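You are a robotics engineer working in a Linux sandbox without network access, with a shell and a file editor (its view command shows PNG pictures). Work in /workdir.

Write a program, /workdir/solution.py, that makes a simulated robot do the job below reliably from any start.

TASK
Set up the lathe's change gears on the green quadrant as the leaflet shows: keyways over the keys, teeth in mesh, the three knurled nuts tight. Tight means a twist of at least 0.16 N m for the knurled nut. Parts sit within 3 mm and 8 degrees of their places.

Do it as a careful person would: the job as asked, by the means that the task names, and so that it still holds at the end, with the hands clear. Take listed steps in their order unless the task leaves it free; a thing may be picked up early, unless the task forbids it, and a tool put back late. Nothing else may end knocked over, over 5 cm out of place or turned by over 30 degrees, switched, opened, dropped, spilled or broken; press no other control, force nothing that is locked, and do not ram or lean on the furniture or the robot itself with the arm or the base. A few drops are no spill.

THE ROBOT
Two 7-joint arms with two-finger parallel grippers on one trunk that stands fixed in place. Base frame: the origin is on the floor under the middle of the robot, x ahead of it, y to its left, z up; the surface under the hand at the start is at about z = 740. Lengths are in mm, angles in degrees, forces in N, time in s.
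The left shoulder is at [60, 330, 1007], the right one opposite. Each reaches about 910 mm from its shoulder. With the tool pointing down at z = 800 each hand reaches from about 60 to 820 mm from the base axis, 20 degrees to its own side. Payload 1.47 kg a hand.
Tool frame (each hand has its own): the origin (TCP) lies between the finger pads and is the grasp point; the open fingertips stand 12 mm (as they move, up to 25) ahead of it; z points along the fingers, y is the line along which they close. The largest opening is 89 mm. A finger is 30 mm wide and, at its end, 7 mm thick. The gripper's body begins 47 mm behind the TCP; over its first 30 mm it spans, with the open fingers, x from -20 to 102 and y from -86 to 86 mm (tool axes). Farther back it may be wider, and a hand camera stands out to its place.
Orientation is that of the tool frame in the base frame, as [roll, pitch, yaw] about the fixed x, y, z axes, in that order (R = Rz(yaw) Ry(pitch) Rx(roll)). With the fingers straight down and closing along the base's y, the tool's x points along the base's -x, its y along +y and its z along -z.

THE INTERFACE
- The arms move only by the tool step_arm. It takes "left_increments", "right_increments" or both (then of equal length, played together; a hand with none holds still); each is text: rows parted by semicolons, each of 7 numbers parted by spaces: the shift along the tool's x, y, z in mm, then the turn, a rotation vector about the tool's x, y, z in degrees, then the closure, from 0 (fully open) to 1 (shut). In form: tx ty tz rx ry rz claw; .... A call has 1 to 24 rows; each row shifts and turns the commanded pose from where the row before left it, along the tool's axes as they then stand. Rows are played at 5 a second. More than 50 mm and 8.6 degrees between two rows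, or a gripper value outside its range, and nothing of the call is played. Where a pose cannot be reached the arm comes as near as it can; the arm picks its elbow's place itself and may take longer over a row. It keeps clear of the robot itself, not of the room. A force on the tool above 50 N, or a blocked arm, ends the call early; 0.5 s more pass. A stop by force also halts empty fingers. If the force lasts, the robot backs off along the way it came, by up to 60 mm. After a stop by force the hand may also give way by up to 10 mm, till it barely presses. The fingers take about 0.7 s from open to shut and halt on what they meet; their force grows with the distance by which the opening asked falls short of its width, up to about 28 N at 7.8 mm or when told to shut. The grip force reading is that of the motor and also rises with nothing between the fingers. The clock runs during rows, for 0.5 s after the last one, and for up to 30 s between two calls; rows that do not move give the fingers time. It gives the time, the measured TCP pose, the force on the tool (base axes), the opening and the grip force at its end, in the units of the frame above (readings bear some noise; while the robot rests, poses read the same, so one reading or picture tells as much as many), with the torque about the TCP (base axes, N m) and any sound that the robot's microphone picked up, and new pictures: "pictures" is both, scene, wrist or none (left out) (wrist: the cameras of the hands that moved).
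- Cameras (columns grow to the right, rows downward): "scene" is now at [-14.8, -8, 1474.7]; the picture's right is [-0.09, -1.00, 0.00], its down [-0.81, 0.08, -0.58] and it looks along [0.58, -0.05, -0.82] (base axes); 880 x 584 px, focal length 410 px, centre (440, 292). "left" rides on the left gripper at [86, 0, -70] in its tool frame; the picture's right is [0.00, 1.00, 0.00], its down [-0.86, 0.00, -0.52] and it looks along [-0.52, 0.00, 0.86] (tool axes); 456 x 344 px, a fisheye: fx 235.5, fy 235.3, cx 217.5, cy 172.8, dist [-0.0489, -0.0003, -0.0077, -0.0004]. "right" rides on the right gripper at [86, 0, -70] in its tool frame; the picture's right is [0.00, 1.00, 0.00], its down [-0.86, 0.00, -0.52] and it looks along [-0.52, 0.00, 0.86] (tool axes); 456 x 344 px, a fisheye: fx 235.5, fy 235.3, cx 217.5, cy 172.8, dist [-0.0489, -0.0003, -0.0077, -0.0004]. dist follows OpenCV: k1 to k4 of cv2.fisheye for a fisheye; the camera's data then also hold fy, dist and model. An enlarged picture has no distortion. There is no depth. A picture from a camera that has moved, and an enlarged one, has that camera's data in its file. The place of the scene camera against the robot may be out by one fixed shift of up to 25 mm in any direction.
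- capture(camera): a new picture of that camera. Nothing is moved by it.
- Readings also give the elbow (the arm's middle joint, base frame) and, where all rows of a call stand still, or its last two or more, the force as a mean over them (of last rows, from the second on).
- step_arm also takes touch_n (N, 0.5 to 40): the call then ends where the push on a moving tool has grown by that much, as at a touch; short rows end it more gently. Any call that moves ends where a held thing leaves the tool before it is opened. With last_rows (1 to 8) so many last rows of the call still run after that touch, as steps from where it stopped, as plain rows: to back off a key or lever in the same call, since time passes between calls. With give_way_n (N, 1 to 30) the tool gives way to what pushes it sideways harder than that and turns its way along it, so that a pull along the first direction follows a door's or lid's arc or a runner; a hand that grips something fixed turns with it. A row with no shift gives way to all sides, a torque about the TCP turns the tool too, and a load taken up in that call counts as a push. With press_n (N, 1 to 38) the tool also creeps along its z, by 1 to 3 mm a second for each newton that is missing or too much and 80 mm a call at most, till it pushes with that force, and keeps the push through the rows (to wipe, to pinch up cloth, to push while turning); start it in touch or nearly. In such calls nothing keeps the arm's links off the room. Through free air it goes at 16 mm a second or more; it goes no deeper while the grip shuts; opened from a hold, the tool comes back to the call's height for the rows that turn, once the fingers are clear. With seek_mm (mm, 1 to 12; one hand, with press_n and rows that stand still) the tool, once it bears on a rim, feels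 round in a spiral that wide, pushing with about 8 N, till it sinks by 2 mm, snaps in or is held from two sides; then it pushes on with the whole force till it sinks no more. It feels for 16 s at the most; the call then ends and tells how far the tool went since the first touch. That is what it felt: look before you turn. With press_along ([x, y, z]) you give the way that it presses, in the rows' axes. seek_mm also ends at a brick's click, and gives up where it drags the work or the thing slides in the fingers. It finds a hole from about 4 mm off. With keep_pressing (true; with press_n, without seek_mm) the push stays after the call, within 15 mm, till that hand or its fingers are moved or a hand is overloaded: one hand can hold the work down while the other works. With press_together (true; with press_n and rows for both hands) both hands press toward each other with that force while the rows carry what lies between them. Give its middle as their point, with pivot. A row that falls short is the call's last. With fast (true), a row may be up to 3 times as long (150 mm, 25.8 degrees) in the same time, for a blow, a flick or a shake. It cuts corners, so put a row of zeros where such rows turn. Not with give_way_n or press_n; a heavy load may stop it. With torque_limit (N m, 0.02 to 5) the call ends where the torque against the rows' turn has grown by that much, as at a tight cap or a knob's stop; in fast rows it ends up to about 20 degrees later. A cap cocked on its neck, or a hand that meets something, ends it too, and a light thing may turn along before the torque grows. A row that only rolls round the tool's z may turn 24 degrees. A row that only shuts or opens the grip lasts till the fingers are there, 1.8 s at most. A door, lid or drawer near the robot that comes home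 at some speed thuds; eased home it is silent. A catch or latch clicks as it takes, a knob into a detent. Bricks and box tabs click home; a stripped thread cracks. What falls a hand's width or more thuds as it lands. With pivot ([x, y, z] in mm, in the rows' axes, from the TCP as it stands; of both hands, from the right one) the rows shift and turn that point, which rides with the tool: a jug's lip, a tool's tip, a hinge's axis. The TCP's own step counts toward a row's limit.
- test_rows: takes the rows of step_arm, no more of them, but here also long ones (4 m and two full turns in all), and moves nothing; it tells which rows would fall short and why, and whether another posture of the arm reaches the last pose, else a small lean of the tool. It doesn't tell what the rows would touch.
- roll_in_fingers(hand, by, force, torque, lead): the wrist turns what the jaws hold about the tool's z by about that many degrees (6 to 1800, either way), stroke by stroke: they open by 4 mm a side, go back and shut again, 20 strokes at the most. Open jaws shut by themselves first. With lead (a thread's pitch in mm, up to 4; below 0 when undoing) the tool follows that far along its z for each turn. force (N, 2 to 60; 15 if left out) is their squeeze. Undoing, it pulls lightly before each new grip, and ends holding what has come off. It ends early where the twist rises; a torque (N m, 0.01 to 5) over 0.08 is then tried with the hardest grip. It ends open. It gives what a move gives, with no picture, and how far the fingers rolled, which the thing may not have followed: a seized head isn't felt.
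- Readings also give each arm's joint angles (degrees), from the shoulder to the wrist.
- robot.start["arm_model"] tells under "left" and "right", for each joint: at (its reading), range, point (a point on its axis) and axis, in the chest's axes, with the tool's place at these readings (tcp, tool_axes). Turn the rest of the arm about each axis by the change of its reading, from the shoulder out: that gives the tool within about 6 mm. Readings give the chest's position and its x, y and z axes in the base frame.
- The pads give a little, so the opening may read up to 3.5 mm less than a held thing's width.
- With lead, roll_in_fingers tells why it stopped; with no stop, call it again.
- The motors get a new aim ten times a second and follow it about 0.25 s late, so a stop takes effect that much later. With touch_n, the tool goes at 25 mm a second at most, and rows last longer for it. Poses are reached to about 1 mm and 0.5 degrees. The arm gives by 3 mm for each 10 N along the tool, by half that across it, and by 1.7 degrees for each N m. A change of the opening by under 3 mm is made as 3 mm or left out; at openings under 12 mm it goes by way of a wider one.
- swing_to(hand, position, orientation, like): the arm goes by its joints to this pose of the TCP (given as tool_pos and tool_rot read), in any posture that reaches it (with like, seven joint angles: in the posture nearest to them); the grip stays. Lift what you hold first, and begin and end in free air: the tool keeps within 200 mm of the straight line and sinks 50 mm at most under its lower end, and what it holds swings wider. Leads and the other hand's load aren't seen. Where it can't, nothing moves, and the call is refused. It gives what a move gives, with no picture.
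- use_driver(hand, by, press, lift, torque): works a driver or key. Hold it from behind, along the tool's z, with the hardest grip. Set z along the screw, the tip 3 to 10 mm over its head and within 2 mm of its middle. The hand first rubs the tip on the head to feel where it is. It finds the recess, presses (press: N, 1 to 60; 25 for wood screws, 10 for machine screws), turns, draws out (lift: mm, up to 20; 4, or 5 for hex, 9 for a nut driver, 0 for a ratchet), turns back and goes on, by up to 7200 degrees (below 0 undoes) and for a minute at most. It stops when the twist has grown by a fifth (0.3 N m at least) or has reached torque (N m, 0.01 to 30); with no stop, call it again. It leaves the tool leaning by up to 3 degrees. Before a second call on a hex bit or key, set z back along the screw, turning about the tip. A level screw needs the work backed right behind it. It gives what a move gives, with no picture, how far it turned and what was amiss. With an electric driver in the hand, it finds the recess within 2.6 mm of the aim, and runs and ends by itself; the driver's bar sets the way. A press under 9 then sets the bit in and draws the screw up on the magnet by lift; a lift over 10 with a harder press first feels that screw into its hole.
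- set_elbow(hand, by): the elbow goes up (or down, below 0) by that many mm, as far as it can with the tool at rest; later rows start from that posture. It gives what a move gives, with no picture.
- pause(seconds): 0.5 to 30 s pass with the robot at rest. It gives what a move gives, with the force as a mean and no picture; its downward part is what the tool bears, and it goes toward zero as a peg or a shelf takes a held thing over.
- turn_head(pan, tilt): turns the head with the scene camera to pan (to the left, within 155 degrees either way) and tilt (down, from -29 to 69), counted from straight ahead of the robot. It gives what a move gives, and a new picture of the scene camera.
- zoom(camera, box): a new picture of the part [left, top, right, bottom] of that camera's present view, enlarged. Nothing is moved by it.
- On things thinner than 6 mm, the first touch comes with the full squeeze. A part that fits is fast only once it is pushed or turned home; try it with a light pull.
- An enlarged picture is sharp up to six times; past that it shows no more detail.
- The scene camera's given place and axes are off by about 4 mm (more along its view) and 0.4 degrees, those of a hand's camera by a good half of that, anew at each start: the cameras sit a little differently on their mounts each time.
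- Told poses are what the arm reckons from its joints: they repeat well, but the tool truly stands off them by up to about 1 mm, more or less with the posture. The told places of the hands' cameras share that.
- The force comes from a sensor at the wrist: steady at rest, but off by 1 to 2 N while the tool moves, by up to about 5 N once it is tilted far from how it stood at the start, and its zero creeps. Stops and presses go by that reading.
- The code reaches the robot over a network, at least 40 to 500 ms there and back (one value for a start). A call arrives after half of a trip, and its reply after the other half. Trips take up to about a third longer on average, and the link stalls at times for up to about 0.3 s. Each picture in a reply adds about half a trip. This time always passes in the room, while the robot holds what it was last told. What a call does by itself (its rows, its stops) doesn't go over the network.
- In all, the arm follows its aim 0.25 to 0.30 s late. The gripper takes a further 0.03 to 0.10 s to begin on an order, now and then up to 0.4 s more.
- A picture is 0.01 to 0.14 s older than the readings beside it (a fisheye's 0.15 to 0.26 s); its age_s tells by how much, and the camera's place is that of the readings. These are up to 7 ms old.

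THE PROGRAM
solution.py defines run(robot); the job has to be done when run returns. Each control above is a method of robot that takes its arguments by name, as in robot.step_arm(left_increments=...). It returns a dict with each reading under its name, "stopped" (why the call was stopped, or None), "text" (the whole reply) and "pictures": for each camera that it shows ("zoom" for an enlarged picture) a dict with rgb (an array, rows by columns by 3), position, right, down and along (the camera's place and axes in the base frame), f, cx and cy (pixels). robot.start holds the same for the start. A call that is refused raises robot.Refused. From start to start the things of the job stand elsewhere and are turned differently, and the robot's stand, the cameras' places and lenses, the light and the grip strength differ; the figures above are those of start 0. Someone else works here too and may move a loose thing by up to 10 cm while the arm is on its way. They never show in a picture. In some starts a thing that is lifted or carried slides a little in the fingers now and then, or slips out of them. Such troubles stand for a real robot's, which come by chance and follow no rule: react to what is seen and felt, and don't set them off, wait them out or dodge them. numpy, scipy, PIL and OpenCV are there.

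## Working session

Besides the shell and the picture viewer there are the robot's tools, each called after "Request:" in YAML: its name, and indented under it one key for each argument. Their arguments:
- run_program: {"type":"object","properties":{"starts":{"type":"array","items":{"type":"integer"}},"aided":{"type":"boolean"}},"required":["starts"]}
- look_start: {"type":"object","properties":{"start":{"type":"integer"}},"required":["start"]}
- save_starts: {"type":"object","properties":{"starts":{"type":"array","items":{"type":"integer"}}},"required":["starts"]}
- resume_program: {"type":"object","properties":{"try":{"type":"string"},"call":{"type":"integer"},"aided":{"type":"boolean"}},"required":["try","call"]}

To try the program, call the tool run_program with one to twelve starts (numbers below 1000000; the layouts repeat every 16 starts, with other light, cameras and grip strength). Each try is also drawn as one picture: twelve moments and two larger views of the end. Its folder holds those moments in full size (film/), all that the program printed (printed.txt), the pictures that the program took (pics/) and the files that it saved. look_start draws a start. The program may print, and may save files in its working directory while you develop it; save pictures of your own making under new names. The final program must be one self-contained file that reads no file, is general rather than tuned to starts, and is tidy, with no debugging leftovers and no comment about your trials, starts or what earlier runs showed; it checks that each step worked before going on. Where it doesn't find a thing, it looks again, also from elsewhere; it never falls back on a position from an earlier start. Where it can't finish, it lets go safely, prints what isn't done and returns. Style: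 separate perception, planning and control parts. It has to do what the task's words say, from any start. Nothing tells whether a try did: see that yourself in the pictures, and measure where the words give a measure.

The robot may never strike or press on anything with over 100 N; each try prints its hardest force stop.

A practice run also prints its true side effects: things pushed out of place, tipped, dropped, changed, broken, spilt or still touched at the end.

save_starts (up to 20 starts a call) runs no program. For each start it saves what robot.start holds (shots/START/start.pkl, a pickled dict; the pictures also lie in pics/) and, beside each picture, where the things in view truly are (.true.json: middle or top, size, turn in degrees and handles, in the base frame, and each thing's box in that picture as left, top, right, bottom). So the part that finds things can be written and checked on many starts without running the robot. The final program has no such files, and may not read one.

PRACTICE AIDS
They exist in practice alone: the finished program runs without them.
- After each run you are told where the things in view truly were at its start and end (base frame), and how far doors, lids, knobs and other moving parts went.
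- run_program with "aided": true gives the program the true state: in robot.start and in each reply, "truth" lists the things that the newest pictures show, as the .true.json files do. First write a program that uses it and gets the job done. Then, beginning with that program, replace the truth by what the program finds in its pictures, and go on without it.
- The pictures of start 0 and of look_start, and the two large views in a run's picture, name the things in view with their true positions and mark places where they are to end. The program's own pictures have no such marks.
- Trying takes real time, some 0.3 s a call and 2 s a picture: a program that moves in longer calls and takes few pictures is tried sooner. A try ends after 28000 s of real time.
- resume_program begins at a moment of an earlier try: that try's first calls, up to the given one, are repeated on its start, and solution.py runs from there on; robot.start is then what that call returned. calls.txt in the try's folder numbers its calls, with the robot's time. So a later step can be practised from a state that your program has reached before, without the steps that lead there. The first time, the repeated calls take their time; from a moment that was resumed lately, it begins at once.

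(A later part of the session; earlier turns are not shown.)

```bash
cd /workdir && cat src/h_chain.py src/i_room.py src/j_grasp.py
```

```text
# ======================================================================================================
# Planning: what the arms reach
# ======================================================================================================

def pointing_down(heading, lean=0.0):
    """The tool's axes with the camera toward that bearing; a lean above 0 raises the camera."""
    return turn(Z, heading) @ np.diag([1.0, -1.0, -1.0]) @ turn(Y, lean)


class Chain:
    """An arm's joints, with the elbow kept up and leaning inward, away from whatever stands beside the robot."""
    WRIST, ELBOW_LEAN, WIDEST_BEARING = 247.0, 22.0, 24.0
    UNFOLDED = np.array([25.0, 0, 0, 105, 0, 75, 0])  # a posture that lies between any other and those for work

    def __init__(self, start, side):
        model = start["arm_model"][side]
        chest = Pose(np.array(start["chest position"]), Rotation.from_matrix(np.array(start["chest axes"]).T).as_matrix())
        self.at, self.range = np.array(model["at"]), np.array(model["range"])
        self.points, self.axes = chest.apply(model["point"]), unit(np.array(model["axis"]) @ chest.R.T)
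        self.tool = chest @ Pose(np.array(model["tcp"]), Rotation.from_matrix(np.array(model["tool_axes"]).T).as_matrix())
        self.outward = math.copysign(1, self.points[0][1])
        self.roll = math.copysign(1, self.axes[6] @ self.tool.axis)  # the last joint's sense about the tool's z

    def forward(self, joints):
        """The tool's pose, and each joint's point and axis."""
        rot, shift, points, axes = np.eye(3), np.zeros(3), [], []
        for point, axis, angle in zip(self.points, self.axes, joints - self.at):
            points.append(rot @ point + shift)
            axes.append(rot @ axis)
            step = turn(axis, angle)
            shift, rot = shift + rot @ (point - step @ point), rot @ step
        return Pose(shift, rot) @ self.tool, np.array(points), np.array(axes)

    def solve(self, pose, near=None):
        """The joint angles for this pose, or None."""
        outward = self.outward * bearing(pose.p - self.WRIST * pose.axis - self.points[0])
        if outward > self.WIDEST_BEARING:
            return None
        if near is None:
            joints = np.array([50 - outward, 30, -50, 100, 25, 65, 0])
            tool, _, axes = self.forward(joints)
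            joints[6] = bearing([tool.R[:, 0] @ pose.R[:, 0], np.cross(tool.R[:, 0], pose.R[:, 0]) @ axes[6]])
        else:
            joints = np.array(near, float)
        for _ in range(30):
            tool, points, axes = self.forward(joints)
            lean = self.outward * math.sin(math.radians(self.ELBOW_LEAN)) - axes[3, 2]
            miss = np.r_[pose.p - tool.p, 200 * np.radians(turn_vector(pose.R @ tool.R.T)), 200 * lean]
            if np.linalg.norm(miss) < 0.5:
                if near is None:
                    joints[6] = wrap(joints[6])
                return joints
            leans = np.r_[np.cross(axes[:3], axes[3])[:, 2], np.zeros(4)]
            slopes = np.c_[np.cross(axes, tool.p - points), 200 * axes, 200 * leans].T
            step = np.degrees(np.linalg.solve(slopes.T @ slopes + 25 * np.eye(7), slopes.T @ miss))
            joints += step / max(1, abs(step).max() / 20)
        return None

    def allows(self, joints, spare=8):
        """Whether the joints are that far clear of their stops, of the stretched elbow and of the straight wrist."""
        return (joints is not None and np.all(abs(joints - self.range.mean(1)) < np.ptp(self.range, axis=1) / 2 - spare)
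                and joints[1] > 0 and joints[3] > 25 + spare and joints[5] > 7 + spare and abs(joints[4]) < 138 - spare)

    def reaches(self, pose, lift=0.0):
        """Whether the arm reaches the pose, and can lift the tool from there by so much."""
        joints = self.solve(pose)
        return self.allows(joints) and self.allows(self.solve(pose.shifted(lift * Z), joints))

    def along(self, poses, joints):
        """The joint angles for each pose of a path, from those angles on; None if the arm can't keep to the path."""
        postures = []
        for pose in poses:
            joints = self.solve(pose, joints)
            if joints is None or len(postures) > 3 and not self.allows(joints, 1):
                return None
            postures.append(joints)
        return postures


# ======================================================================================================
# Planning: the room that a hand takes, and its routes
# ======================================================================================================

LONGEST_SWING = 260.0


def box_points(step, x, y, z):
    """Points on a box's two x faces and on its face toward the fingertips, and the same mirrored in y."""
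    ticks = [np.linspace(low, high, math.ceil((high - low) / step) + 1) for low, high in (x, y, z)]
    points = np.stack(np.meshgrid(*ticks), -1).reshape(-1, 3)
    points = points[np.isin(points[:, 0], x) | (points[:, 2] == z[1])]
    return np.r_[points, points * [1, -1, 1]]


@lru_cache(None)
def hand_points(narrow, wide):
    """Points on what the hand sweeps between two openings: on its fingers, and on the rest of it."""
    tip, inner, outer = fingertip(narrow), narrow / 2, wide / 2
    fingers = [box_points(2.5, (-FINGER_HALF_WIDTH, FINGER_HALF_WIDTH), (inner, outer + 7), (tip - 40, tip)),
               box_points(2.5, (-9, 9), (inner + 7, outer + 14.5), (tip - 45, tip - 8.5))]
    body = [((-14, 14), (inner, outer + 17), (-50, tip - 42)), ((-7, 7), (outer + 17, outer + 43), (-80, tip - 55)),
            ((-21, 21), (0, 53), (-70, -47)), ((-30, 30), (0, 54), (-115, -70)), ((-40, 40), (0, 55), (-240, -115)),
            ((70, 105), (0, 14), (-105, -63)), ((-58, -32), (0, 16), (-124, -82))]
    return np.concatenate(fingers), np.concatenate([box_points(11, *box) for box in body])


class Room:
    """The free space over a map of heights."""

    def __init__(self, heights):
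        self.maps = {0: heights}

    def rise(self, points, margin):
        """How far the points have to rise to be over everything within the margin of them."""
        if margin not in self.maps:
            disc = cv2.getStructuringElement(cv2.MORPH_ELLIPSE, (2 * margin + 1,) * 2)
            self.maps[margin] = cv2.dilate(self.maps[0], disc)
        return float((self.maps[margin][cell(points)] - points[:, 2]).max())

    def fits(self, pose, hand, margin):
        """Whether the hand has room at that pose, and so on its way straight down to it."""
        fingers, body = hand
        return self.rise(pose.apply(fingers), margin) < -1.4 and self.rise(pose.apply(body), 8) < -4

    def travel_height(self, pose, points, margin=12):
        """The lowest height of the tool at which those points of it pass over everything, seen or not."""
        points = pose.apply(points)
        return pose.p[2] + max(self.rise(points, margin), BOARD_TOP + BUSH_SHAPE.height - points[:, 2].min()) + 9


def carried_points(opening, held=None):
    fingers, body = hand_points(round(opening), round(opening))
    return np.concatenate([fingers[::5], body] + (held.outline() if held else []))


def blend(a, b, swing):
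    """Poses from a to b, over which the heading changes by swing."""
    count = math.ceil(max(np.linalg.norm((b.p - a.p)[:2]) / 28, (abs(swing) + angle_between(a.axis, b.axis)) / 7.5) - 1e-4)
    return [Pose(a.p + s * (b.p - a.p),
                 turn_onto(-Z, unit(a.axis + s * (b.axis - a.axis))) @ pointing_down(a.heading + s * swing))
            for s in np.arange(1, count + 1) / count]


def plan_route(chain, joints, room, start, goal, points):
    """Poses that lead up from the start, over to the goal and down to it; None if there are none."""
    swing = wrap(goal.heading - start.heading)
    end = chain.solve(goal)
    if end is not None and abs(joints[6] - chain.roll * swing - end[6]) > 180:
        swing -= math.copysign(360, swing)
    routes = []
    for straighten, back in itertools.product((False, True), (0, 70, 140, 210)):
        near = min(start.p[0], goal.p[0]) + 40 - back if back else math.inf
        first, last = (Pose(pose.p + min(0, near - pose.p[0]) * X, pointing_down(pose.heading) if straighten else pose.R)
                       for pose in (start, goal))
        path = [start] + blend(start, first, 0) + blend(first, last, swing) + blend(last, goal, 0)
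        needed = ndimage.maximum_filter1d([room.travel_height(pose, points) for pose in path], 5)
        heights = np.minimum(np.maximum.accumulate(needed), np.maximum.accumulate(needed[::-1])[::-1])
        path = [start] + [pose.shifted(max(0, z - pose.p[2]) * Z) for pose, z in zip(path, heights)] + [goal]
        routes.append((heights.max() + 0.3 * back + 40 * straighten, path))
    return next((path for _, path in sorted(routes, key=lambda r: r[0]) if chain.along(path, joints)), None)


def plan_swings(chain, joints, room, path, points):
    """The few poses of a path, each with its joint angles, between which the joints can move evenly."""
    def clear(first, last):
        poses = [chain.forward(q)[0] for q in np.linspace(first, last, 3 + int(abs(last - first).max() / 3))]
        drops = [room.travel_height(pose, points) - pose.p[2] for pose in poses]
        return max(drops) < max(drops[0], drops[-1], 0) + 2 and np.linalg.norm(poses[-1].p - poses[0].p) < LONGEST_SWING

    stops, swings = list(zip(path, chain.along(path, joints) or [])), []
    while stops:
        index = next(k for k in reversed(range(len(stops))) if k == 0 or clear(joints, stops[k][1]))
        swings.append(stops[index])
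        joints, stops = stops[index][1], stops[index + 1:]
    return swings


def plan_looks(chain, room, points, point, spots, heading=180.0, margin=12):
    """Poses with the same axes from which the camera sees the point; spots: the point's places in the tool's frame."""
    options = itertools.product(range(-180, 180, 20), (0, -12, -24, 15, 30, 45, 58), (0, -30), (0, 30, 60))
    for swing, lean, nearer, higher in sorted(options, key=lambda o: abs(o[0]) / 4 + abs(o[1]) - o[2] / 4 + o[3] / 2):
        rot = pointing_down(heading + swing, lean)
        poses = [Pose(point - rot @ (np.array(spot) + [nearer, 0, higher]), rot) for spot in spots]
        if all(room.travel_height(pose, points, margin) <= pose.p[2] for pose in poses) and all(map(chain.reaches, poses)):
            return poses
    return None


# ======================================================================================================
# Planning: grasps, and where they lead
# ======================================================================================================

FITS = ((4.5, 4, 0), (3.5, 2, 7), (2.5, 1, 15))  # the fingers' gap at each side, their margin, and the cost of so little
LEANS = range(-30, 67, 3)
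ENTRY_FOOT = {BUSH: 768.0, NUT: 798.0}           # how far down the fingers bring a part
RELEASE_FOOT = {BUSH: 780.0, NUT: 801.5}         # how far down it has to be before they let it go
RING_ENTRY_FOOT, RING_RELEASE_FOOT = 787.0, 796.0
FLANGE_WIDTH, FLANGE_BAND, FLANGE_COST = 22.0, (0, 3), 40
LIFT = 75.0                                      # the reach that an arm needs over a grasp
FIRST_TURN = 110.0                               # how far a nut is turned before the fingers first let go of it
NUT_GRIP_HEIGHT = 801.0                          # of the fingertips: on the knurl, their backs over the next nut


@dataclass
class Grasp:
    pose: Pose    # of the tool
    held: Part    # in the tool's frame
    width: float  # of what the pads take
    gap: float
    margin: int

    @classmethod
    def of(cls, part, rot, middle, *fit):
        """The grasp with these tool axes that has the part's middle at that place of the tool."""
        held = Part(part.kind, part.kind.shape.centred(middle, rot.T @ part.pose.R))
        return cls(Pose(part.middle - rot @ middle, rot), held, *fit)

    @property
    def opening(self):
        return self.width + 2 * self.gap

    @property
    def hand(self):
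        return hand_points(self.width, self.opening)


def holds(part, rot, across, deep, width, band):
    """Of these places of the part's middle between the fingers, those where the pads take the band; and their costs."""
    shape, in_tool = part.kind.shape, rot.T @ part.pose.R
    line = np.outer(np.arange(band[0] + 0.25, band[1], 0.5) - shape.height / 2, in_tool[:, 2])
    wider = np.linalg.norm(shape.points[:, :2], axis=1) > width / 2 + 1
    proud = (shape.points[wider & (shape.round | part.upright)] - shape.middle) @ in_tool.T
    proud = proud[abs(proud[:, 1]) > width / 2 - 0.3]
    x, depth = (v.reshape(-1, 1) for v in np.meshgrid(across, deep))
    contact = 0.5 * ((abs(line[:, 0] + x) < FINGER_HALF_WIDTH - 2) & (line[:, 2] < depth - 1.5)).sum(1)
    fouled = ((abs(proud[:, 0] + x) < FINGER_HALF_WIDTH + 1.5) & (proud[:, 2] < depth + 1.5)).any(1)
    good = (contact >= min(5, band[1] - band[0])) & ~fouled
    middle = line.mean(0)
    costs = 1.5 * np.maximum(13 - contact, 0) + 0.7 * abs(x[:, 0] + middle[0]) + 0.1 * depth[:, 0]
    costs += 2 * np.maximum(middle[2] + 4 - depth[:, 0], 0) * (len(line) < 10)
    return np.c_[x, 0 * x, fingertip(width) - depth][good], costs[good]


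def straightened(part, within=6):
    """The part with a tilt of less than that taken out, as an error of the fit."""
    axis = math.copysign(1, part.pose.axis[2]) * Z
    if angle_between(part.pose.axis, axis) > within:
        return part
    return Part(part.kind, part.pose.turned(turn_onto(part.pose.axis, axis), part.middle))


def plan_mount(chain, room, part, seat, across=(0, -2, 2, -4, 4, -6, 6)):
    """A grasp of an upright part that can bring it to the seat, and the seat's pose for it; None if there is none."""
    part, kind, options = straightened(part), part.kind, []
    for swing in range(0, 360, 10):
        rot = pointing_down(part.pose.heading + swing if kind is not NUT else swing)
        facing = abs(wrap(swing)) / 12 if kind is BUSH else abs(wrap(swing + 90, 180)) / 12 if kind.is_ring else 0
        if chain.reaches(Pose(part.middle + 20 * Z, rot), LIFT):
            middles, costs = holds(part, rot, across, np.arange(-4, 7.1, 1.0), kind.width, kind.band)
            options += [(cost + facing + extra, rot, middle, kind.width, gap, margin)
                        for middle, cost in zip(middles, costs) for gap, margin, extra in FITS]
    refused = set()
    for _, *option in sorted(options, key=lambda o: o[0]):
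        grasp = Grasp.of(part, *option)
        if round(grasp.pose.heading) not in refused and room.fits(grasp.pose, grasp.hand, grasp.margin):
            entries = entry_seats(chain, grasp.held, seat)
            for entry in entries:
                if room.fits(entry @ grasp.held.pose.inverse(), grasp.hand, min(grasp.margin, 2)):
                    return grasp, entry
            refused |= set() if entries else {round(grasp.pose.heading)}
    return None


def entry_seat(bench, step, heading):
    """The pose to which the fingers bring the step's part; a ring goes on a little toward the key."""
    place = bench.studs[step.stud].p + step.kind.is_ring * 0.6 * level(heading)
    return Pose(np.r_[place[:2], ENTRY_FOOT.get(step.kind, RING_ENTRY_FOOT)], turn(Z, heading))


def entry_seats(chain, held, seat):
    """The poses that the held part may take at the seat, of those that the arm reaches."""
    def tool(pose):
        return pose @ held.pose.inverse()

    if held.kind is not NUT:
        return [seat] if all(chain.reaches(pose) for pose in (tool(seat), sight_pose(tool(seat), held))) else []
    seats = [Pose(seat.p, pointing_down(heading) @ held.pose.R) for heading in (180, 150, 120, 90, 270, 300, 330, 0, 60)]
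    return [s for s in seats if chain.reaches(sight_pose(tool(s), held)) and chain.reaches(tool(s))
            and chain.roll * chain.solve(tool(s))[6] + FIRST_TURN < 165]


def sight_pose(tool, held):
    """A pose beside and over the studs from which the camera sees the stud past the held part."""
    return tool.shifted(-45 * level(tool.heading) + (STUD_TOP + 14 - (tool @ held.pose).p[2]) * Z)


def plan_astride(chain, stud, key_heading, height, opening):
    """The tool's pose with the fingertips at that height on either side of a stud, and the key between them."""
    poses = [Pose(np.r_[stud[:2], height + fingertip(opening)], pointing_down(key_heading + swing))
             for swing in (0, -15, 15, -30, 30, 180, 160, -160)]
    return next((pose for pose in poses if chain.reaches(pose, LIFT)), None)


def turn_cost(part, tilt, staged):
    """The cost of letting the part go at that tilt; None where that gains nothing."""
    if tilt < 24:
        return 0.8 * tilt if not (part.upright and staged) else None
    if part.pose.tilt > 135 and 70 < tilt < 106:
        return 100 + abs(tilt - 88)
    return 200 if abs(tilt - part.pose.tilt) < 2 and not staged else None


@lru_cache(None)
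def hand_depth(width, lean):
    """How far the leaning hand reaches below its origin, with the margins that it needs."""
    fingers, body = (-(points @ pointing_down(0, lean)[2]).min() for points in hand_points(width, width + 9))
    return max(fingers + 1.5, body + 4.5)


def release_heights(shape, in_tool, middles, width, lean):
    """The tool's heights at which a part so held is let go over the table, and how far it then falls."""
    rot = pointing_down(0, lean)
    touching = shape.depth(rot @ in_tool) - middles @ rot[2]
    heights = np.maximum(touching, hand_depth(width, lean))
    return TABLE + heights, heights - touching


def shift_options(part, rot, width, band, staged):
    """The ways of holding the part with these tool axes, each with its cost and the best lean to set it down at."""
    in_tool = rot.T @ part.pose.R
    across, deep = (range(-12, 13, 3), range(-4, 12, 2)) if part.upright else (range(-20, 21, 2), range(-4, 16))
    middles, costs = holds(part, rot, across, deep, width, band)
    ends = np.full((len(LEANS), len(middles)), np.inf)
    for row, lean in zip(ends, LEANS):
        cost = turn_cost(part, angle_between(pointing_down(0, lean) @ in_tool[:, 2], Z), staged)
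        if cost is not None and (width == part.kind.width or cost >= 100):
            falls = release_heights(part.kind.shape, in_tool, middles, width, lean)[1]
            row[falls < 2.5] = (costs + cost + 4 * falls + lean_cost(lean))[falls < 2.5]
    return [(column.min(), middle, LEANS[column.argmin()]) for middle, column in zip(middles, ends.T)
            if column.min() < np.inf]


def lean_cost(lean):
    return abs(lean) / 8 + max(0, lean - 57, -24 - lean)


def plan_shift(chain, room, part, spots, staged):
    """A grasp, and a pose that sets the part down at a free spot, as nearly upright as can be; None if there is none."""
    part, options, toward = straightened(part), [], bearing(part.pose.axis)
    grips = [(part.kind.width, part.kind.band, 0)] + [(FLANGE_WIDTH, FLANGE_BAND, FLANGE_COST)] * (part.kind is BUSH)
    if abs(part.pose.tilt - 90) > 84:
        turns = itertools.product(range(0, 360, 15), LEANS[::2] if part.upright else LEANS)
    else:
        turns = itertools.product((toward, toward + 180), LEANS)
    for heading, lean in turns:
        rot = pointing_down(heading, lean)
        if chain.reaches(Pose(part.middle - 17 * rot[:, 2], rot), LIFT):
            options += [(cost + lean_cost(lean) + grip_cost + extra, end, rot, middle, width, gap, margin)
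                        for width, band, grip_cost in grips
                        for cost, middle, end in shift_options(part, rot, width, band, staged)
                        for gap, margin, extra in FITS]
    for _, end, *option in sorted(options, key=lambda o: o[0]):
        grasp = Grasp.of(part, *option)
        put = room.fits(grasp.pose, grasp.hand, grasp.margin) and plan_put_down(chain, room, grasp, spots, end, grasp.pose)
        if put:
            return grasp, put
    return None


def plan_put_down(chain, room, grasp, spots, lean, start):
    """The tool's pose that sets the held part down with that lean, at the first free spot that a route leads to.

    A part that still lies is laid crosswise, so that either arm can take it up again.
    """
    held, points = grasp.held, carried_points(grasp.width, grasp.held)
    height = release_heights(held.kind.shape, held.pose.R, held.middle, grasp.width, lean)[0]
    for spot, swing in itertools.product(spots, sorted(range(-180, 180, 15), key=abs)):
        rot = pointing_down(start.heading + swing, lean)
        pose, axis = Pose(np.r_[(spot - rot @ held.middle)[:2], height], rot), rot @ held.pose.axis
        wrist = pose.p - Chain.WRIST * pose.axis
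        own_side = (wrist[1] - spot[1]) * chain.outward > -40 and wrist[0] > 200
        crosswise = abs(axis[2]) > 0.8 or 55 < abs(bearing(axis)) < 95
        if (own_side and crosswise and room.fits(pose, grasp.hand, 4) and chain.reaches(pose, LIFT)
                and plan_route(chain, chain.solve(start), room, start, pose, points)):
            return pose
    return None


def free_spots(bench, room, near):
    """Free places on the table in front of the board, the nearest first."""
    spots = [np.array([bench.board.p[0] - back, y, TABLE]) for back in (195, 240, 285) for y in (-105, -35, 35, 105)]
    spots = [spot for spot in spots if bench.table[cell(rim(60, 0, spot))].all() and room.rise(spot[None], 60) < 1]
    return sorted(spots, key=lambda spot: np.linalg.norm(spot - near))


def choose_side(chains, place, stud):
    """The arm that reaches both the place and the stud with the tool straight down; else the one nearer to the place."""
    def distance(side, point):
        return np.linalg.norm((point - chains[side].points[0])[:2])

    def reaches(side, point):
        away = bearing(point - chains[side].points[0])
        return chains[side].reaches(Pose(point + 20 * Z, pointing_down(away)), LIFT)

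    both = [side for side in chains if reaches(side, place) and reaches(side, stud)]
    return min(both or chains, key=lambda side: max(distance(side, place), distance(side, stud) if both else 0))


def wanted_heading(bench, step):
    """Where the part's key has to point: as the leaflet draws it, and in mesh with the gear beside it."""
    drawn = [bench.board.heading + angle for angle in DRAWN_KEYS]
    mate = next((s for s in bench.done if s.kind.teeth and s.foot == step.foot and s.stud == step.stud - 1), None)
    if not (mate and step.kind.teeth):
        return drawn[step.stud]
    off = wrap(bench.studs[mate.stud].heading - drawn[mate.stud])
    return drawn[step.stud] - wrap(off, 360 / mate.kind.teeth) * mate.kind.teeth / step.kind.teeth
```

```bash
cd /workdir && cat src/k_arm.py; cat hooks.py; cat build.sh
```

```text
# ======================================================================================================
# Control: one arm
# ======================================================================================================

class Setback(Exception):
    """Something didn't go as planned."""


class Arm:
    """An arm with its gripper and camera."""
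    MOST_ROWS, STILL = 24, (0,) * 6
    GUARD = 5.0  # the force that ends a move near other things

    def __init__(self, robot, side):
        self.robot, self.side, self.reading = robot, side, robot.start
        self.chain = Chain(robot.start, side)
        self.lens = robot.start["pictures"][side]
        self.mount = self.pose.inverse() @ told_camera(self.lens)
        self.camera_error = Pose(np.zeros(3))
        self.closure = 0.0
        self.grasp = None  # while the fingers hold a part
        self.home = Pose(np.array([430, 370 * self.chain.outward, 1060.0]), pointing_down(-70 * self.chain.outward))

    def read(self, name):
        return self.reading[f"{self.side}_{name}"]

    @property
    def pose(self):
        rot = Rotation.from_euler("xyz", self.read("tool_rot"), degrees=True).as_matrix()
        return Pose(np.array(self.read("tool_pos"), float), rot)

    @property
    def joints(self):
        return np.array(self.read("joint angles"), float)

    @property
    def opening(self):
        return self.read("grip_width")

    @property
    def held(self):
        """The part in the fingers, in the base frame."""
        return self.grasp.held.moved(self.pose)

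    @property
    def outline(self):
        """Points on the hand and on what it holds, in the tool's frame."""
        return carried_points(self.opening, self.grasp and self.grasp.held)

    def call(self, control, **arguments):
        """Calls one of the robot's controls; gives the reason why it ended early, or None."""
        try:
            self.reading = getattr(self.robot, control)(**arguments)
        except self.robot.Refused as refusal:
            raise Setback(f"the robot refused a move ({refusal})") from refusal
        return self.reading["stopped"]

    def play(self, steps, **options):
        for first in range(0, len(steps), self.MOST_ROWS):
            rows = [" ".join(f"{v:.4f}" for v in (*step, self.closure)) for step in steps[first:first + self.MOST_ROWS]]
            stopped = self.call("step_arm", **{f"{self.side}_increments": ";".join(rows)}, **options)
            if stopped:
                return stopped
        return None

    def move(self, *stops, step=30.0, **options):
        """Goes through the poses on straight lines; gives the reason why it ended early, or None."""
        steps, at = [], self.pose
        for stop in stops:
            shift, swing = stop.p - at.p, turn_vector(at.R.T @ stop.R)
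            count = math.ceil(max(np.linalg.norm(shift) / step, np.linalg.norm(swing) / 8.3, 1e-3))
            steps += [(*(shift @ at.R @ turn_by(swing * k / count) / count), *(swing / count)) for k in range(count)]
            at = stop
        return self.play(steps + [self.STILL] * 2, **options)

    def check_arrival(self, goal, stopped):
        if stopped or np.linalg.norm(self.pose.p - goal.p) > 8:
            raise Setback(f"the {self.side} hand didn't get where it was sent ({stopped or 'it fell short'})")

    def go(self, *stops, **options):
        """A move that has to arrive."""
        self.check_arrival(stops[-1], self.move(*stops, **options))

    def swing(self, pose, joints):
        """Goes by the joints to a pose in free air."""
        angles = Rotation.from_matrix(pose.R).as_euler("xyz", degrees=True)
        self.check_arrival(pose, self.call("swing_to", hand=self.side, position=pose.p.tolist(),
                                           orientation=angles.tolist(), like=joints.tolist()))

    def unfold(self):
        """Goes home from any posture high over the table."""
        self.swing(self.chain.forward(Chain.UNFOLDED)[0], Chain.UNFOLDED)
        self.swing(self.home, self.chain.solve(self.home))

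    def come_over(self, room, goal):
        """Goes over everything to the point from which the way to the goal is straight down."""
        route = plan_route(self.chain, self.joints, room, self.pose, goal, self.outline)
        if route is None:
            raise Setback(f"no route was found for the {self.side} hand")
        if route[1].p[2] > self.pose.p[2] + 2:
            self.go(route[1], step=15)
        for pose, joints in plan_swings(self.chain, self.joints, room, route[1:-1], self.outline):
            self.swing(pose, joints)
        self.call("pause", seconds=0.5)  # a swing ends before the arm is quite at rest

    def travel(self, room, goal, guarded=False):
        self.come_over(room, goal)
        if np.linalg.norm(goal.p - self.pose.p) > 3:
            self.go(goal, **({"step": 5, "touch_n": self.GUARD} if guarded else {}))

    def grip(self, opening):
        closure = float(np.clip(1 - opening / FULL_OPENING, 0, 1))
        if closure != self.closure:
            self.closure = closure
            self.play([self.STILL])

    def press(self, force, steps=(STILL,) * 12, **options):
        """Pushes along the fingers with that force, giving way to the sides."""
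        return self.play(steps, press_n=force, give_way_n=1, **options)

    def ease_off(self):
        for _ in range(3):
            if abs(np.dot(self.read("wrist_force"), self.pose.axis)) > 3:
                self.press(1)

    def withdraw(self, opening, room):
        """Lets go, and lifts the hand straight out from among the things."""
        self.grasp = None
        self.ease_off()
        self.grip(opening)
        height = room.travel_height(self.pose, self.outline)
        self.go(self.pose.shifted(np.clip(height - self.pose.p[2], 5, LIFT) * Z), step=12)

    def look(self, point, span, in_tool=False):
        """An enlarged view of what lies within the span of a point; in the base frame or in the tool's."""
        ray = (self.pose @ self.mount).local(point)
        angle = math.atan2(math.hypot(*ray[:2]), ray[2])
        lens, size = self.lens, np.array(self.lens["rgb"].shape[1::-1])
        middle = [lens["cx"], lens["cy"]] + lens["f"] * angle * (1 + lens["dist"][0] * angle ** 2) * unit(ray[:2])
        half = size * np.clip(lens["f"] * span / np.linalg.norm(ray) / size[1], 1 / 12, 1 / 2)
        picture = enlarge(self.robot, self.side, np.clip(middle, half, size - half) + [-half, half])
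        tool = Pose(np.zeros(3)) if in_tool else told_camera(picture) @ self.mount.inverse()
        fingers = [(tool @ Pose(np.array([0, side * (self.opening / 2 + 7), fingertip(self.opening) - 30])),
                    np.array([FINGER_HALF_WIDTH + 0.5, 6.5, 30.5])) for side in (1, -1)]
        return View.of(picture, tool @ self.mount @ self.camera_error, fingers)


def enlarge(robot, camera, corners):
    return robot.zoom(camera=camera, box=np.ravel(corners).tolist())["pictures"]["zoom"]


# ---- dev hooks
import sys,pickle,traceback,time as _time
np.set_printoptions(precision=1,suppress=True,linewidth=220)
LOG=None; TRUTH=[]; NPIC=[0]; NCALL=[0]; JOB=[None]
def log(*a): print(*a,file=LOG,flush=True)
NAMES={BUSH:'keyed bush',NUT:'knurled nut',STEEL_GEAR:'small steel gear',IRON_GEAR:'large iron gear',WHITE_GEAR:'white nylon gear',BLUE_GEAR:'blue nylon gear',COLLAR:'spacer collar'}
def ps(p): return '%s h%.1f t%.1f'%(p.p,p.heading%360,min(p.tilt,180-p.tilt) if p.tilt>150 else p.tilt)
def true_of(kind,m):
    T=[t for t in TRUTH if t['name']==NAMES[kind]]
    if not T: return ''
    t=min(T,key=lambda t:np.linalg.norm(m-t['centre'])); return ' TRUE d%s h%.0f t%s'%(m-t['centre'],(t['yaw']-90)%360,t.get('tilt'))
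def shot(tag,views,items,data=None):
    ims=[]
    for v in views:
        im=cv2.resize(v.rgb,None,fx=1.5,fy=1.5,interpolation=cv2.INTER_CUBIC)
        for shape,pose in items:
            for u in shape.edges(pose,v)[1]: im[tuple(np.clip(np.rint((u[::-1]+.5)*1.5-.5).astype(int),0,np.array(im.shape[:2])-2))]=(255,0,255)
        ims.append(im)
    NPIC[0]+=1; n='f%03d_%s'%(NPIC[0],tag); cv2.imwrite(n+'.jpg',np.hstack(ims)[...,::-1],[1,90])
    pickle.dump(dict(views=[(cv2.imencode('.png',v.rgb)[1],v.camera.p,v.camera.R,v.f,v.centre,[(b.p,b.R,h) for b,h in v.screens]) for v in views],data=data),open(n+'.pkl','wb')); return n
class Spy:
    def __init__(s,r): s.r=r; s.start=r.start; s.Refused=r.Refused
    def __getattr__(s,name):
        def f(**k):
            global TRUTH
            NCALL[0]+=1
            try: r=getattr(s.r,name)(**k)
            except s.r.Refused as e: log('    #%d REFUSED'%NCALL[0],name,e); raise
            if r.get('pictures') and r.get('truth') is not None: TRUTH=r['truth']
            h=k.get('hand') or ('left' if 'left_increments' in k else 'right' if 'right_increments' in k else None)
            if name=='swing_to':
                log('    #%d %.0f %s sw'%(NCALL[0],r['time'],h[0]),ps(Pose(np.array(r[h+'_tool_pos']),Rotation.from_euler('xyz',r[h+'_tool_rot'],degrees=True).as_matrix())),'e%.1f'%np.linalg.norm(np.array(r[h+'_tool_pos'])-k['position']),'dq%.0f'%abs(np.array(r[h+'_joint angles'])-k['like']).max(),'w',r[h+'_grip_width'],(r['stopped'] or '')[:110])
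            elif h and name!='pause':
                o={a:b for a,b in k.items() if a not in('hand','position','orientation','like','pivot') and 'increm' not in a}; rows=k.get(h+'_increments','')
                R=Rotation.from_euler('xyz',r[h+'_tool_rot'],degrees=True).as_matrix(); q=r[h+'_joint angles']
                log('    #%d %.0f %s %s%s'%(NCALL[0],r['time'],h[0],name if not rows else '%dr'%(rows.count(';')+1),o or ''),ps(Pose(np.array(r[h+'_tool_pos']),R)),'F',r[h+'_wrist_force'],'Mz',r[h+'_moment'][2],'w',r[h+'_grip_width'],'el %.0f j7 %.0f'%(r[h+'_elbow'][1],q[6]),r.get('fingers rolled',''),r.get('sound',''),(r['stopped'] or '')[:110])
            return r
        return f
def hook(name,after):
    g=globals(); f=g[name]
    def w(*a,**k):
        t=_time.process_time(); r=f(*a,**k); after(r,_time.process_time()-t,*a,**k); return r
    g[name]=w
def pk(p): return (p.p,p.R)
def oth(o): return [(s.height,pk(p)) for s,p in o]
hook('inspect',lambda r,t,kind,views,place,floors,reach=26,others=():log('  inspect %.1fs'%t,kind.name,place,shot('insp',views,[(kind.shape,r.pose)] if r else [],(kind.name,place,floors)),r and '%s q%.2f'%(ps(r.pose),r.score)+true_of(kind,r.middle)))
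hook('fit_held',lambda r,t,held,view:log('  held %.1fs'%t,shot('held',[view],[(held.kind.shape,r.pose)],(held.kind.name,pk(held.pose))),r.pose.p-held.pose.p,turn_vector(r.pose.R@held.pose.R.T),'q%.2f'%r.quality))
hook('fit_stack',lambda r,t,shape,pose,views,others,reach=5:log('  stack %.1fs'%t,shot('stack',views,[(shape,r.pose)],(pk(pose),oth(others))),ps(r.pose),'d',r.pose.p-pose.p,'q%.2f'%r.quality))
hook('fit_on_stud',lambda r,t,step,stud,views,others:log('  on_stud %.1fs'%t,shot('on',views,[(step.kind.shape,r.pose)] if r else [],(STEPS.index(step),pk(stud),oth(others))),r and '%s q%.2f'%(ps(r.pose),r.score)+true_of(step.kind,r.middle)))
hook('fit_landmark',lambda r,t,part,view,reach:log('  landmark %.1fs'%t,shot('mark',[view],[(part.kind.shape,r.pose)],(part.kind.name,pk(part.pose),reach)),ps(r.pose),'q%.2f'%r.quality))
hook('fit_camera',lambda r,t,kind,s:log('  camera',r[0].p,turn_vector(r[0].R)*10,'gear',ps(r[1]),'miss %.2f'%r[2],true_of(kind,r[1].p+5*Z)))
hook('find_parts',lambda r,t,view,bench,kinds:log('  survey %.1fs'%t,'board',ps(bench.board),' | '.join('%s %s t%.0f s%.2f'%(p.kind.name[:9],p.middle.round().astype(int),p.pose.tilt,p.score) for p in r)))
hook('plan_mount',lambda r,t,*a,**k:log('  plan_mount %.1fs'%t,r and (ps(r[0].pose),r[0].held.middle,r[0].gap,r[0].margin)))
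hook('plan_shift',lambda r,t,*a,**k:log('  plan_shift %.1fs'%t,r and (ps(r[0].pose),r[0].held.middle,r[0].width,r[0].gap,r[0].margin,ps(r[1]),'tilt %.0f'%r[0].held.moved(r[1]).pose.tilt)))
_do=Job.do
def do(self,step):
    JOB[0]=self; log('STEP',STEPS.index(step),step,'call',NCALL[0])
    pickle.dump(dict(call=NCALL[0],board=pk(self.bench.board),seen=pk(self.board_as_seen),studs=[pk(s) for s in self.bench.studs],err={h:pk(a.camera_error) for h,a in self.arms.items()}),open('state%d.pkl'%STEPS.index(step),'wb'))
    return _do(self,step)
Job.do=do
_ct=Job.check_train
def ct(self):
    _ct(self)
    for step in (STEPS[-3:] if VERIFY else []):
        stud=self.bench.studs[step.stud]; arm=self.take_arm(stud.p,stud.p); part=Part(NUT,self.bench.seat(step))
        pose=self.come_astride(arm,part,NUT_GRIP_HEIGHT,34); arm.go(pose,step=5,touch_n=5); arm.grip(0); arm.press(2)
        arm.call('pause',seconds=0.5); m0=arm.read('moment')[2]; h0=arm.pose.heading; out=[]
        for k in range(12):
            arm.play([(0,0,0,0,0,0.6),arm.STILL,arm.STILL]); m=arm.read('moment')[2]-m0; out.append('%.1f:%.2f'%(wrap(h0-arm.pose.heading),m))
            if abs(m)>0.185: break
        log('VERIFY',step,*out); arm.withdraw(34,self.room())
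VERIFY=True
Job.check_train=ct
_si=Setback.__init__
def si(self,*a): _si(self,*a); log('SETBACK',*a,'<',' '.join(f.name for f in traceback.extract_stack()[-7:-1]))
Setback.__init__=si
_run=run
def run(robot):
    global LOG
    LOG=open('log.txt','w',buffering=1); t=_time.time()
    try: _run(Spy(robot))
    except Exception: log(traceback.format_exc()); print('CRASH',traceback.format_exc()[-300:])
    log('END real %.0fs'%(_time.time()-t))
#!/bin/bash
cd /workdir; cat src/*.py > solution.py
[ "$1" = final ] || cat hooks.py >> solution.py
python3 -c "import solution" && (python3 -m pyflakes solution.py 2>/dev/null | head); wc -l solution.py
```

```bash
cd /workdir && cat src/l_job.py
```

```text
# ======================================================================================================
# Control: the job
# ======================================================================================================

HEAD_POSES = ((-3, 52), (25, 50), (-30, 50), (0, 36))
STEREO = ((30, -60, 80), (30, 60, 80))  # where a thing lies in the tool's frame for two close views of it
LOOK_HEADINGS = (180, 100)              # of the camera, for a first and for a second pair of views
OVERVIEW = ((20, 0, 150),)
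ATTEMPTS = 8


def persist(name, first, again=None):
    """Does something, and does it again after each setback."""
    for attempt in range(ATTEMPTS):
        try:
            return (again if attempt and again else first)()
        except Setback as setback:
            print(f"{name}: {setback}")
    raise Setback(f"{name}: it failed {ATTEMPTS} times")


class Job:
    def __init__(self, robot):
        self.robot = robot
        self.arms = {side: Arm(robot, side) for side in ("left", "right")}
        self.bench = self.board_as_seen = None
        self.ruled_out = []  # sightings that a close look didn't bear out

    def work(self):
        for arm in self.arms.values():
            persist(f"{arm.side} arm", arm.unfold)
        persist("board", self.find_bench)
        persist("cameras", self.calibrate)
        for step in STEPS:
            persist(step, partial(self.do, step), partial(self.do_again, step))
        persist("last check", self.check_train)

    def do(self, step):
        self.finish(self.bring(step), step)

    def do_again(self, step):
        """Looks at everything anew, and goes on from wherever the step's part now is."""
        stud = self.bench.studs[step.stud].p
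        self.survey()
        if self.find_on_stud(self.take_arm(stud, stud), step):
            self.finish(self.take_arm(stud, stud), step)
        else:
            self.do(step)

    # ---- the arms

    def room(self, without=None):
        return Room(self.bench.heights(without))

    def other(self, arm):
        return next(other for other in self.arms.values() if other is not arm)

    def take_arm(self, place, stud):
        """The arm for work between these two places; the other goes out of its way."""
        arm = self.arms[choose_side({side: arm.chain for side, arm in self.arms.items()}, place, stud)]
        self.park(self.other(arm))
        return arm

    def park(self, *arms):
        for arm in arms:
            if arm.grasp:
                self.set_aside(arm)
            if np.linalg.norm(arm.pose.p - arm.home.p) > 5:
                arm.come_over(self.room(), arm.home)
                arm.grip(FULL_OPENING)

    def look_at(self, arm, point, span, spots=STEREO, heading=180.0, margin=12):
        """Views of a point with that arm's camera, one for each spot."""
        room, views = self.room(), []
        poses = plan_looks(arm.chain, room, arm.outline, point, spots, heading, margin)
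        if poses is None:
            raise Setback("no place was found to look from")
        for pose in sorted(poses, key=lambda pose: np.linalg.norm(pose.p - arm.pose.p)):
            arm.travel(room, pose)
            views.append(arm.look(point, span))
        return views

    # ---- finding things

    def find_bench(self):
        for pan, tilt in HEAD_POSES:
            self.board_as_seen = find_board(View.of(self.robot.turn_head(pan=pan, tilt=tilt)["pictures"]["scene"]))
            if self.board_as_seen:
                self.bench = Bench(Pose(np.r_[self.board_as_seen.p[:2], BOARD_TOP], turn(Z, self.board_as_seen.heading)))
                return
        raise Setback("the board with the quadrant isn't in sight")

    def photograph(self, wide=False):
        """A sharp view of the bench from the head, with the arms out of the way."""
        self.park(*self.arms.values())
        whole, tiles = View.of(self.robot.capture(camera="scene")["pictures"]["scene"]), []
        for spot in itertools.product((-100, 120, 340)[:3 if wide else 2], (0, -240, 240, -480, 480)[:5 if wide else 3]):
            corners = whole.project(self.board_as_seen.apply(rectangle((130, 140), 0, spot)))
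            corners = np.clip([corners.min(0), corners.max(0)], 0, whole.rgb.shape[1::-1])
            if np.all(corners[1] - corners[0] > 30):
                tiles.append(View.of(enlarge(self.robot, "scene", corners)))
        view = stitch(whole, tiles)
        self.board_as_seen = fit_board(view, self.board_as_seen).pose
        return view

    def study(self, view):
        """Notes the table and the loose parts; the board's known place takes out the head camera's error."""
        view = view.moved(self.bench.board @ self.board_as_seen.inverse())
        self.bench.map_table(view)
        self.bench.loose = []
        self.note(view)

    def note(self, view):
        """Adds the parts in the view, of each kind as many as are still missing."""
        missing = [step.kind for step in STEPS if step not in self.bench.done]
        for part in self.bench.loose:
            missing.remove(part.kind)
        for part in find_parts(view, self.bench, list(dict.fromkeys(missing))):
            known = [other for other in self.ruled_out if other.kind is part.kind] + self.bench.loose
            if part.kind in missing and all(np.linalg.norm(part.middle - other.middle) > 10 for other in known):
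                missing.remove(part.kind)
                self.bench.loose.append(part)

    def survey(self, wide=False):
        self.study(self.photograph(wide))

    def sweep(self, kind):
        """Looks over the bench with the hands' cameras, which see behind what hides a part from the head."""
        for y, x in itertools.product((-300, -150, 0, 150, 300), (-100, 30, 160)):
            place = self.bench.board.apply((x, y, 0))
            if not self.bench.parts(kind):
                self.note(*self.look_at(self.take_arm(place, place), place, 100, OVERVIEW))

    def calibrate(self):
        """Finds how each hand's camera sits, and where the board truly is, by the outer gears on their pegs."""
        bench, view, spots, places = self.bench, self.photograph(), [], []
        for arm in self.arms.values():
            self.park(self.other(arm))
            self.study(view)
            gears = [part for part in bench.loose if part.kind.teeth and bench.peg_under(part.middle) is not None]
            for part in sorted(gears, key=lambda part: np.linalg.norm(part.middle - arm.home.p)):
                spot, place = bench.peg_under(part.middle), self.calibrate_on(arm, part)
                if place is not None:
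                    spots, places = spots + [spot], places + [place]
                    bench.place_board(board_through(spots, places, bench.board.heading))
                    break
            else:
                raise Setback(f"no gear could be made out with the {arm.side} camera")
        self.study(view)

    def calibrate_on(self, arm, part):
        """Sets the camera's error from views all round a gear; gives the gear's place, or None if they disagree."""
        sightings, reach = [], 36
        for heading, spots in ((180, OVERVIEW), (180, STEREO), (90, [(10, 0, 75)]), (270, [(10, 0, 75)])):
            for view in self.look_at(arm, part.middle, part.kind.shape.radius + reach, spots, heading, 36):
                fit = fit_landmark(part, view, reach)
                if fit.quality < LEAST_QUALITY:
                    return None
                sightings.append((view, fit.pose))
            part, reach = Part(part.kind, Pose(np.r_[fit.pose.p[:2], PEG_SEAT], turn(Z, fit.pose.heading))), 12
        error, landmark, miss = fit_camera(part.kind, sightings)
        if miss > 1.0:
            return None
        arm.camera_error = error
        return landmark.p

    def choose_part(self, step):
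        for look in (lambda: None, self.survey, lambda: self.survey(wide=True), lambda: self.sweep(step.kind)):
            look()
            stud = self.bench.studs[step.stud].p
            if self.bench.parts(step.kind):
                return min(self.bench.parts(step.kind), key=lambda part: np.linalg.norm(part.middle - stud))
        self.ruled_out.clear()
        raise Setback("no such part is in sight")

    def examine(self, arm, sighting):
        """The loose part as two close views show it."""
        bench, kind = self.bench, sighting.kind
        for heading in LOOK_HEADINGS:
            views = self.look_at(arm, sighting.middle, kind.shape.radius + 26, heading=heading)
            part = inspect(kind, views, sighting.middle, bench.floors(sighting.middle, 22), others=bench.stacks())
            if part and not bench.is_fixture(part):
                bench.loose.remove(min(bench.parts(kind), key=lambda other: np.linalg.norm(other.middle - part.middle)))
                bench.loose.append(part)
                return part
        self.ruled_out.append(sighting)
        raise Setback("the part isn't where it was seen")

    def find_on_stud(self, arm, step):
        """The step's part, if two close views show it on its stud."""
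        bench, stud = self.bench, self.bench.studs[step.stud]
        for heading in LOOK_HEADINGS:
            views = self.look_at(arm, stud.p + 22 * Z, max(step.kind.shape.radius + 6, 24), heading=heading)
            part = fit_on_stud(step, stud, views, bench.stacks())
            if part:
                break
        bench.mounted = part
        return part

    # ---- fetching a part

    def bring(self, step):
        """Fetches a part, sets it upright if need be, and puts it on its stud; gives the arm that did it."""
        bench, part, staged = self.bench, self.choose_part(step), False
        seat = entry_seat(bench, step, wanted_heading(bench, step))
        arm = self.take_arm(part.middle, seat.p)
        for _ in range(6):
            part = self.examine(arm, part)
            room = self.room(part)
            mount = part.upright and plan_mount(arm.chain, room, part, seat)
            if mount:
                self.pick_up(arm, part, mount[0])
                self.put_on(arm, step, mount[1])
                return arm
            shift = plan_shift(arm.chain, room, part, free_spots(bench, room, part.middle), staged)
            if shift:
                self.pick_up(arm, part, shift[0])
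                part, staged = self.put_down(arm, shift[1]), True
                arm = self.take_arm(part.middle, seat.p)
            else:
                self.park(arm)
                arm = self.other(arm)
        raise Setback("no way was found to take the part upright")

    def take(self, arm, room, grasp):
        """Closes the fingers on a part."""
        arm.grip(grasp.opening)
        arm.travel(room, grasp.pose, guarded=True)
        arm.grip(0)
        if not -3.7 < arm.opening - grasp.width < 2.5:
            arm.withdraw(max(grasp.opening, arm.opening + 4), room)
            raise Setback("the fingers didn't close on the part")

    def pick_up(self, arm, part, grasp):
        self.take(arm, self.room(), grasp)
        arm.grasp = grasp
        self.bench.loose.remove(part)
        arm.go(arm.pose.shifted(15 * Z), step=6)
        self.check_held(arm)

    @staticmethod
    def check_held(arm):
        if arm.opening < arm.grasp.width - 7:
            arm.grasp = None
            raise Setback("the part slipped out of the fingers")

    def put_down(self, arm, pose):
        """Sets the held part down with the tool at that pose; gives the part as it is let go."""
        room = self.room()
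        arm.come_over(room, pose)
        self.check_held(arm)
        arm.move(pose, step=4, touch_n=3)
        part = arm.held
        self.bench.loose.append(Part(part.kind, part.pose, doubt=SURVEY_DOUBT))
        arm.withdraw(arm.grasp.width + 20, self.room())
        return self.bench.loose[-1]

    def set_aside(self, arm):
        """Sets down on the table whatever the fingers still hold."""
        if arm.opening < 10:
            arm.grasp = None
            return
        room, lean = self.room(), math.degrees(math.asin(arm.pose.R[2, 0]))
        pose = plan_put_down(arm.chain, room, arm.grasp, free_spots(self.bench, room, arm.pose.p), lean, arm.pose)
        if pose is None:
            raise Setback("no free place was found for the part")
        self.put_down(arm, pose)

    # ---- work at a stud

    def sight(self, arm, step, seat):
        """Measures, from beside the stud, how the part sits in the fingers and where the stud is."""
        bench, held = self.bench, arm.grasp.held
        arm.travel(self.room(), sight_pose(seat @ held.pose.inverse(), held))
        self.check_held(arm)
        fit = fit_held(held, arm.look(arm.held.middle, held.kind.shape.radius + 9, in_tool=True))
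        if fit.quality < 0.25 or fit.pose.tilt < 165:
            raise Setback("the part has shifted in the fingers")
        arm.grasp.held = straightened(Part(held.kind, fit.pose), within=2)
        stud, stack = bench.studs[step.stud], bench.stack(step.stud)
        others = bench.stacks(but=step.stud) + [(held.kind.shape, arm.held.pose)]
        fit = fit_stack(stack, stud, [arm.look(stud.p + 22 * Z, 24)], others)
        if fit.quality < 0.25:
            raise Setback("the stud can't be made out")
        bench.place_stud(step.stud, Pose(fit.pose.p, turn(Z, fit.pose.heading)))

    def put_on(self, arm, step, seat):
        """Lowers the held part onto its stud and lets it go there."""
        for _ in range(3):
            self.sight(arm, step, seat)
            seat = entry_seat(self.bench, step, self.bench.studs[step.stud].heading if step.kind.is_ring else seat.heading)
            tool = seat @ arm.grasp.held.pose.inverse()
            over = tool.shifted((STUD_TOP + 4 - seat.p[2]) * Z)
            arm.go(over.shifted(10 * Z), over, step=15)
            arm.move(tool.shifted(-Z), step=3, touch_n=3)
            if arm.held.pose.p[2] > seat.p[2] + 0.7:
                arm.press(7)
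            self.check_held(arm)
            if arm.held.pose.p[2] < RELEASE_FOOT.get(step.kind, RING_RELEASE_FOOT):
                if step.kind is NUT:
                    self.start_thread(arm)
                self.bench.mounted = arm.held
                return arm.withdraw(arm.grasp.opening, self.room())
            arm.ease_off()
            arm.go(arm.pose.shifted(15 * Z), step=5)
        raise Setback("the part won't go onto the stud")

    @staticmethod
    def start_thread(arm):
        count = math.ceil(FIRST_TURN / 8)
        arm.press(4, [(0, 0, 0, 0, 0, FIRST_TURN / count)] * count, pivot=arm.grasp.held.middle.tolist())

    def finish(self, arm, step):
        """Looks at the part on its stud and works on it, till it sits as the leaflet shows."""
        bench, tight = self.bench, False
        for _ in range(7):
            part = self.find_on_stud(arm, step)
            if part is None:
                raise Setback("the part isn't on its stud")
            heading, down = wanted_heading(bench, step), part.pose.p[2] < step.foot + 1.2
            if step.kind is NUT and not (tight and down):
                tight = self.tighten(arm, part)
            elif step.kind is not NUT and abs(wrap(part.pose.heading - heading)) > 3:
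                self.turn_key(arm, part, heading)
            elif not down:
                self.press_home(arm, part, step) if step.kind.is_ring else self.turn_key(arm, part, heading)
            else:
                return bench.complete(step)
        raise Setback("the part won't come to sit right")

    def turn_key(self, arm, part, heading):
        """Takes the part on its stud again and turns it to that heading."""
        room = self.room()
        mount = plan_mount(arm.chain, self.room(part), part, Pose(part.pose.p, turn(Z, heading)), across=(0,))
        if mount is None:
            raise Setback("the fingers have no room to turn the part")
        grasp, seat = mount
        self.take(arm, room, grasp)
        arm.move(seat @ grasp.held.pose.inverse(), torque_limit=0.3)
        arm.press(6)
        arm.withdraw(grasp.opening, room)

    def come_astride(self, arm, part, height, opening):
        """Lowers the fingertips to that height on either side of the part's stud, with the key between them."""
        pose = plan_astride(arm.chain, part.pose.p, self.bench.board.heading, height, opening)
        if pose is None:
            raise Setback("the hand doesn't reach the stud")
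        arm.grip(opening)
        arm.come_over(self.room(), pose)
        return pose

    def press_home(self, arm, part, step):
        """Pushes a gear or collar down its bush with the fingertips."""
        opening, thickness = 22 if part.kind.teeth else 20, part.kind.shape.height
        pose = self.come_astride(arm, part, part.pose.p[2] + thickness - 3, opening)
        arm.move(pose, step=3, touch_n=3)
        for force in (20, 28, 33, 38, 38, 38):
            arm.press(force)
            if arm.pose.p[2] - fingertip(opening) - thickness < step.foot + 0.7:
                break
        arm.withdraw(opening + 8, self.room())

    def tighten(self, arm, part):
        """Screws the nut down; tells whether the twist rose to the tightening torque."""
        opening, stopped = NUT.width + 9, None
        pose = self.come_astride(arm, part, NUT_GRIP_HEIGHT, opening)
        for _ in range(12):
            arm.go(Pose(pose.p, pointing_down(arm.pose.heading)), step=5, touch_n=arm.GUARD)
            stopped = arm.call("roll_in_fingers", hand=arm.side, by=360, torque=TIGHTENING_TORQUE, lead=THREAD_PITCH)
            arm.closure = 1 - arm.opening / FULL_OPENING
            if stopped:
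                break
        arm.withdraw(max(opening, arm.opening), self.room())
        return "torque" in (stopped or "")

    def check_train(self):
        """Looks at the finished studs once more."""
        bench = self.bench
        for index, stud in enumerate(bench.studs):
            views = self.look_at(self.take_arm(bench.board.p, stud.p), stud.p + 22 * Z, 34)
            fit = fit_stack(bench.stack(index), stud, views, bench.stacks(but=index))
            off = wrap(fit.pose.heading - bench.board.heading - DRAWN_KEYS[index])
            if fit.quality < LEAST_QUALITY or abs(off) > 8:
                print(f"Not done: the parts on stud {index + 1} don't sit as the leaflet shows.")


def run(robot):
    job = Job(robot)
    try:
        job.work()
    except Setback as setback:
        left = [str(step) for step in STEPS if not job.bench or step not in job.bench.done]
        print(f"Stopped at {setback}. Not done: {', '.join(left) or 'the last check'}.")
    for arm in job.arms.values() if job.bench else ():
        with suppress(Setback):
            persist(f"parking the {arm.side} arm", partial(job.park, arm))
```

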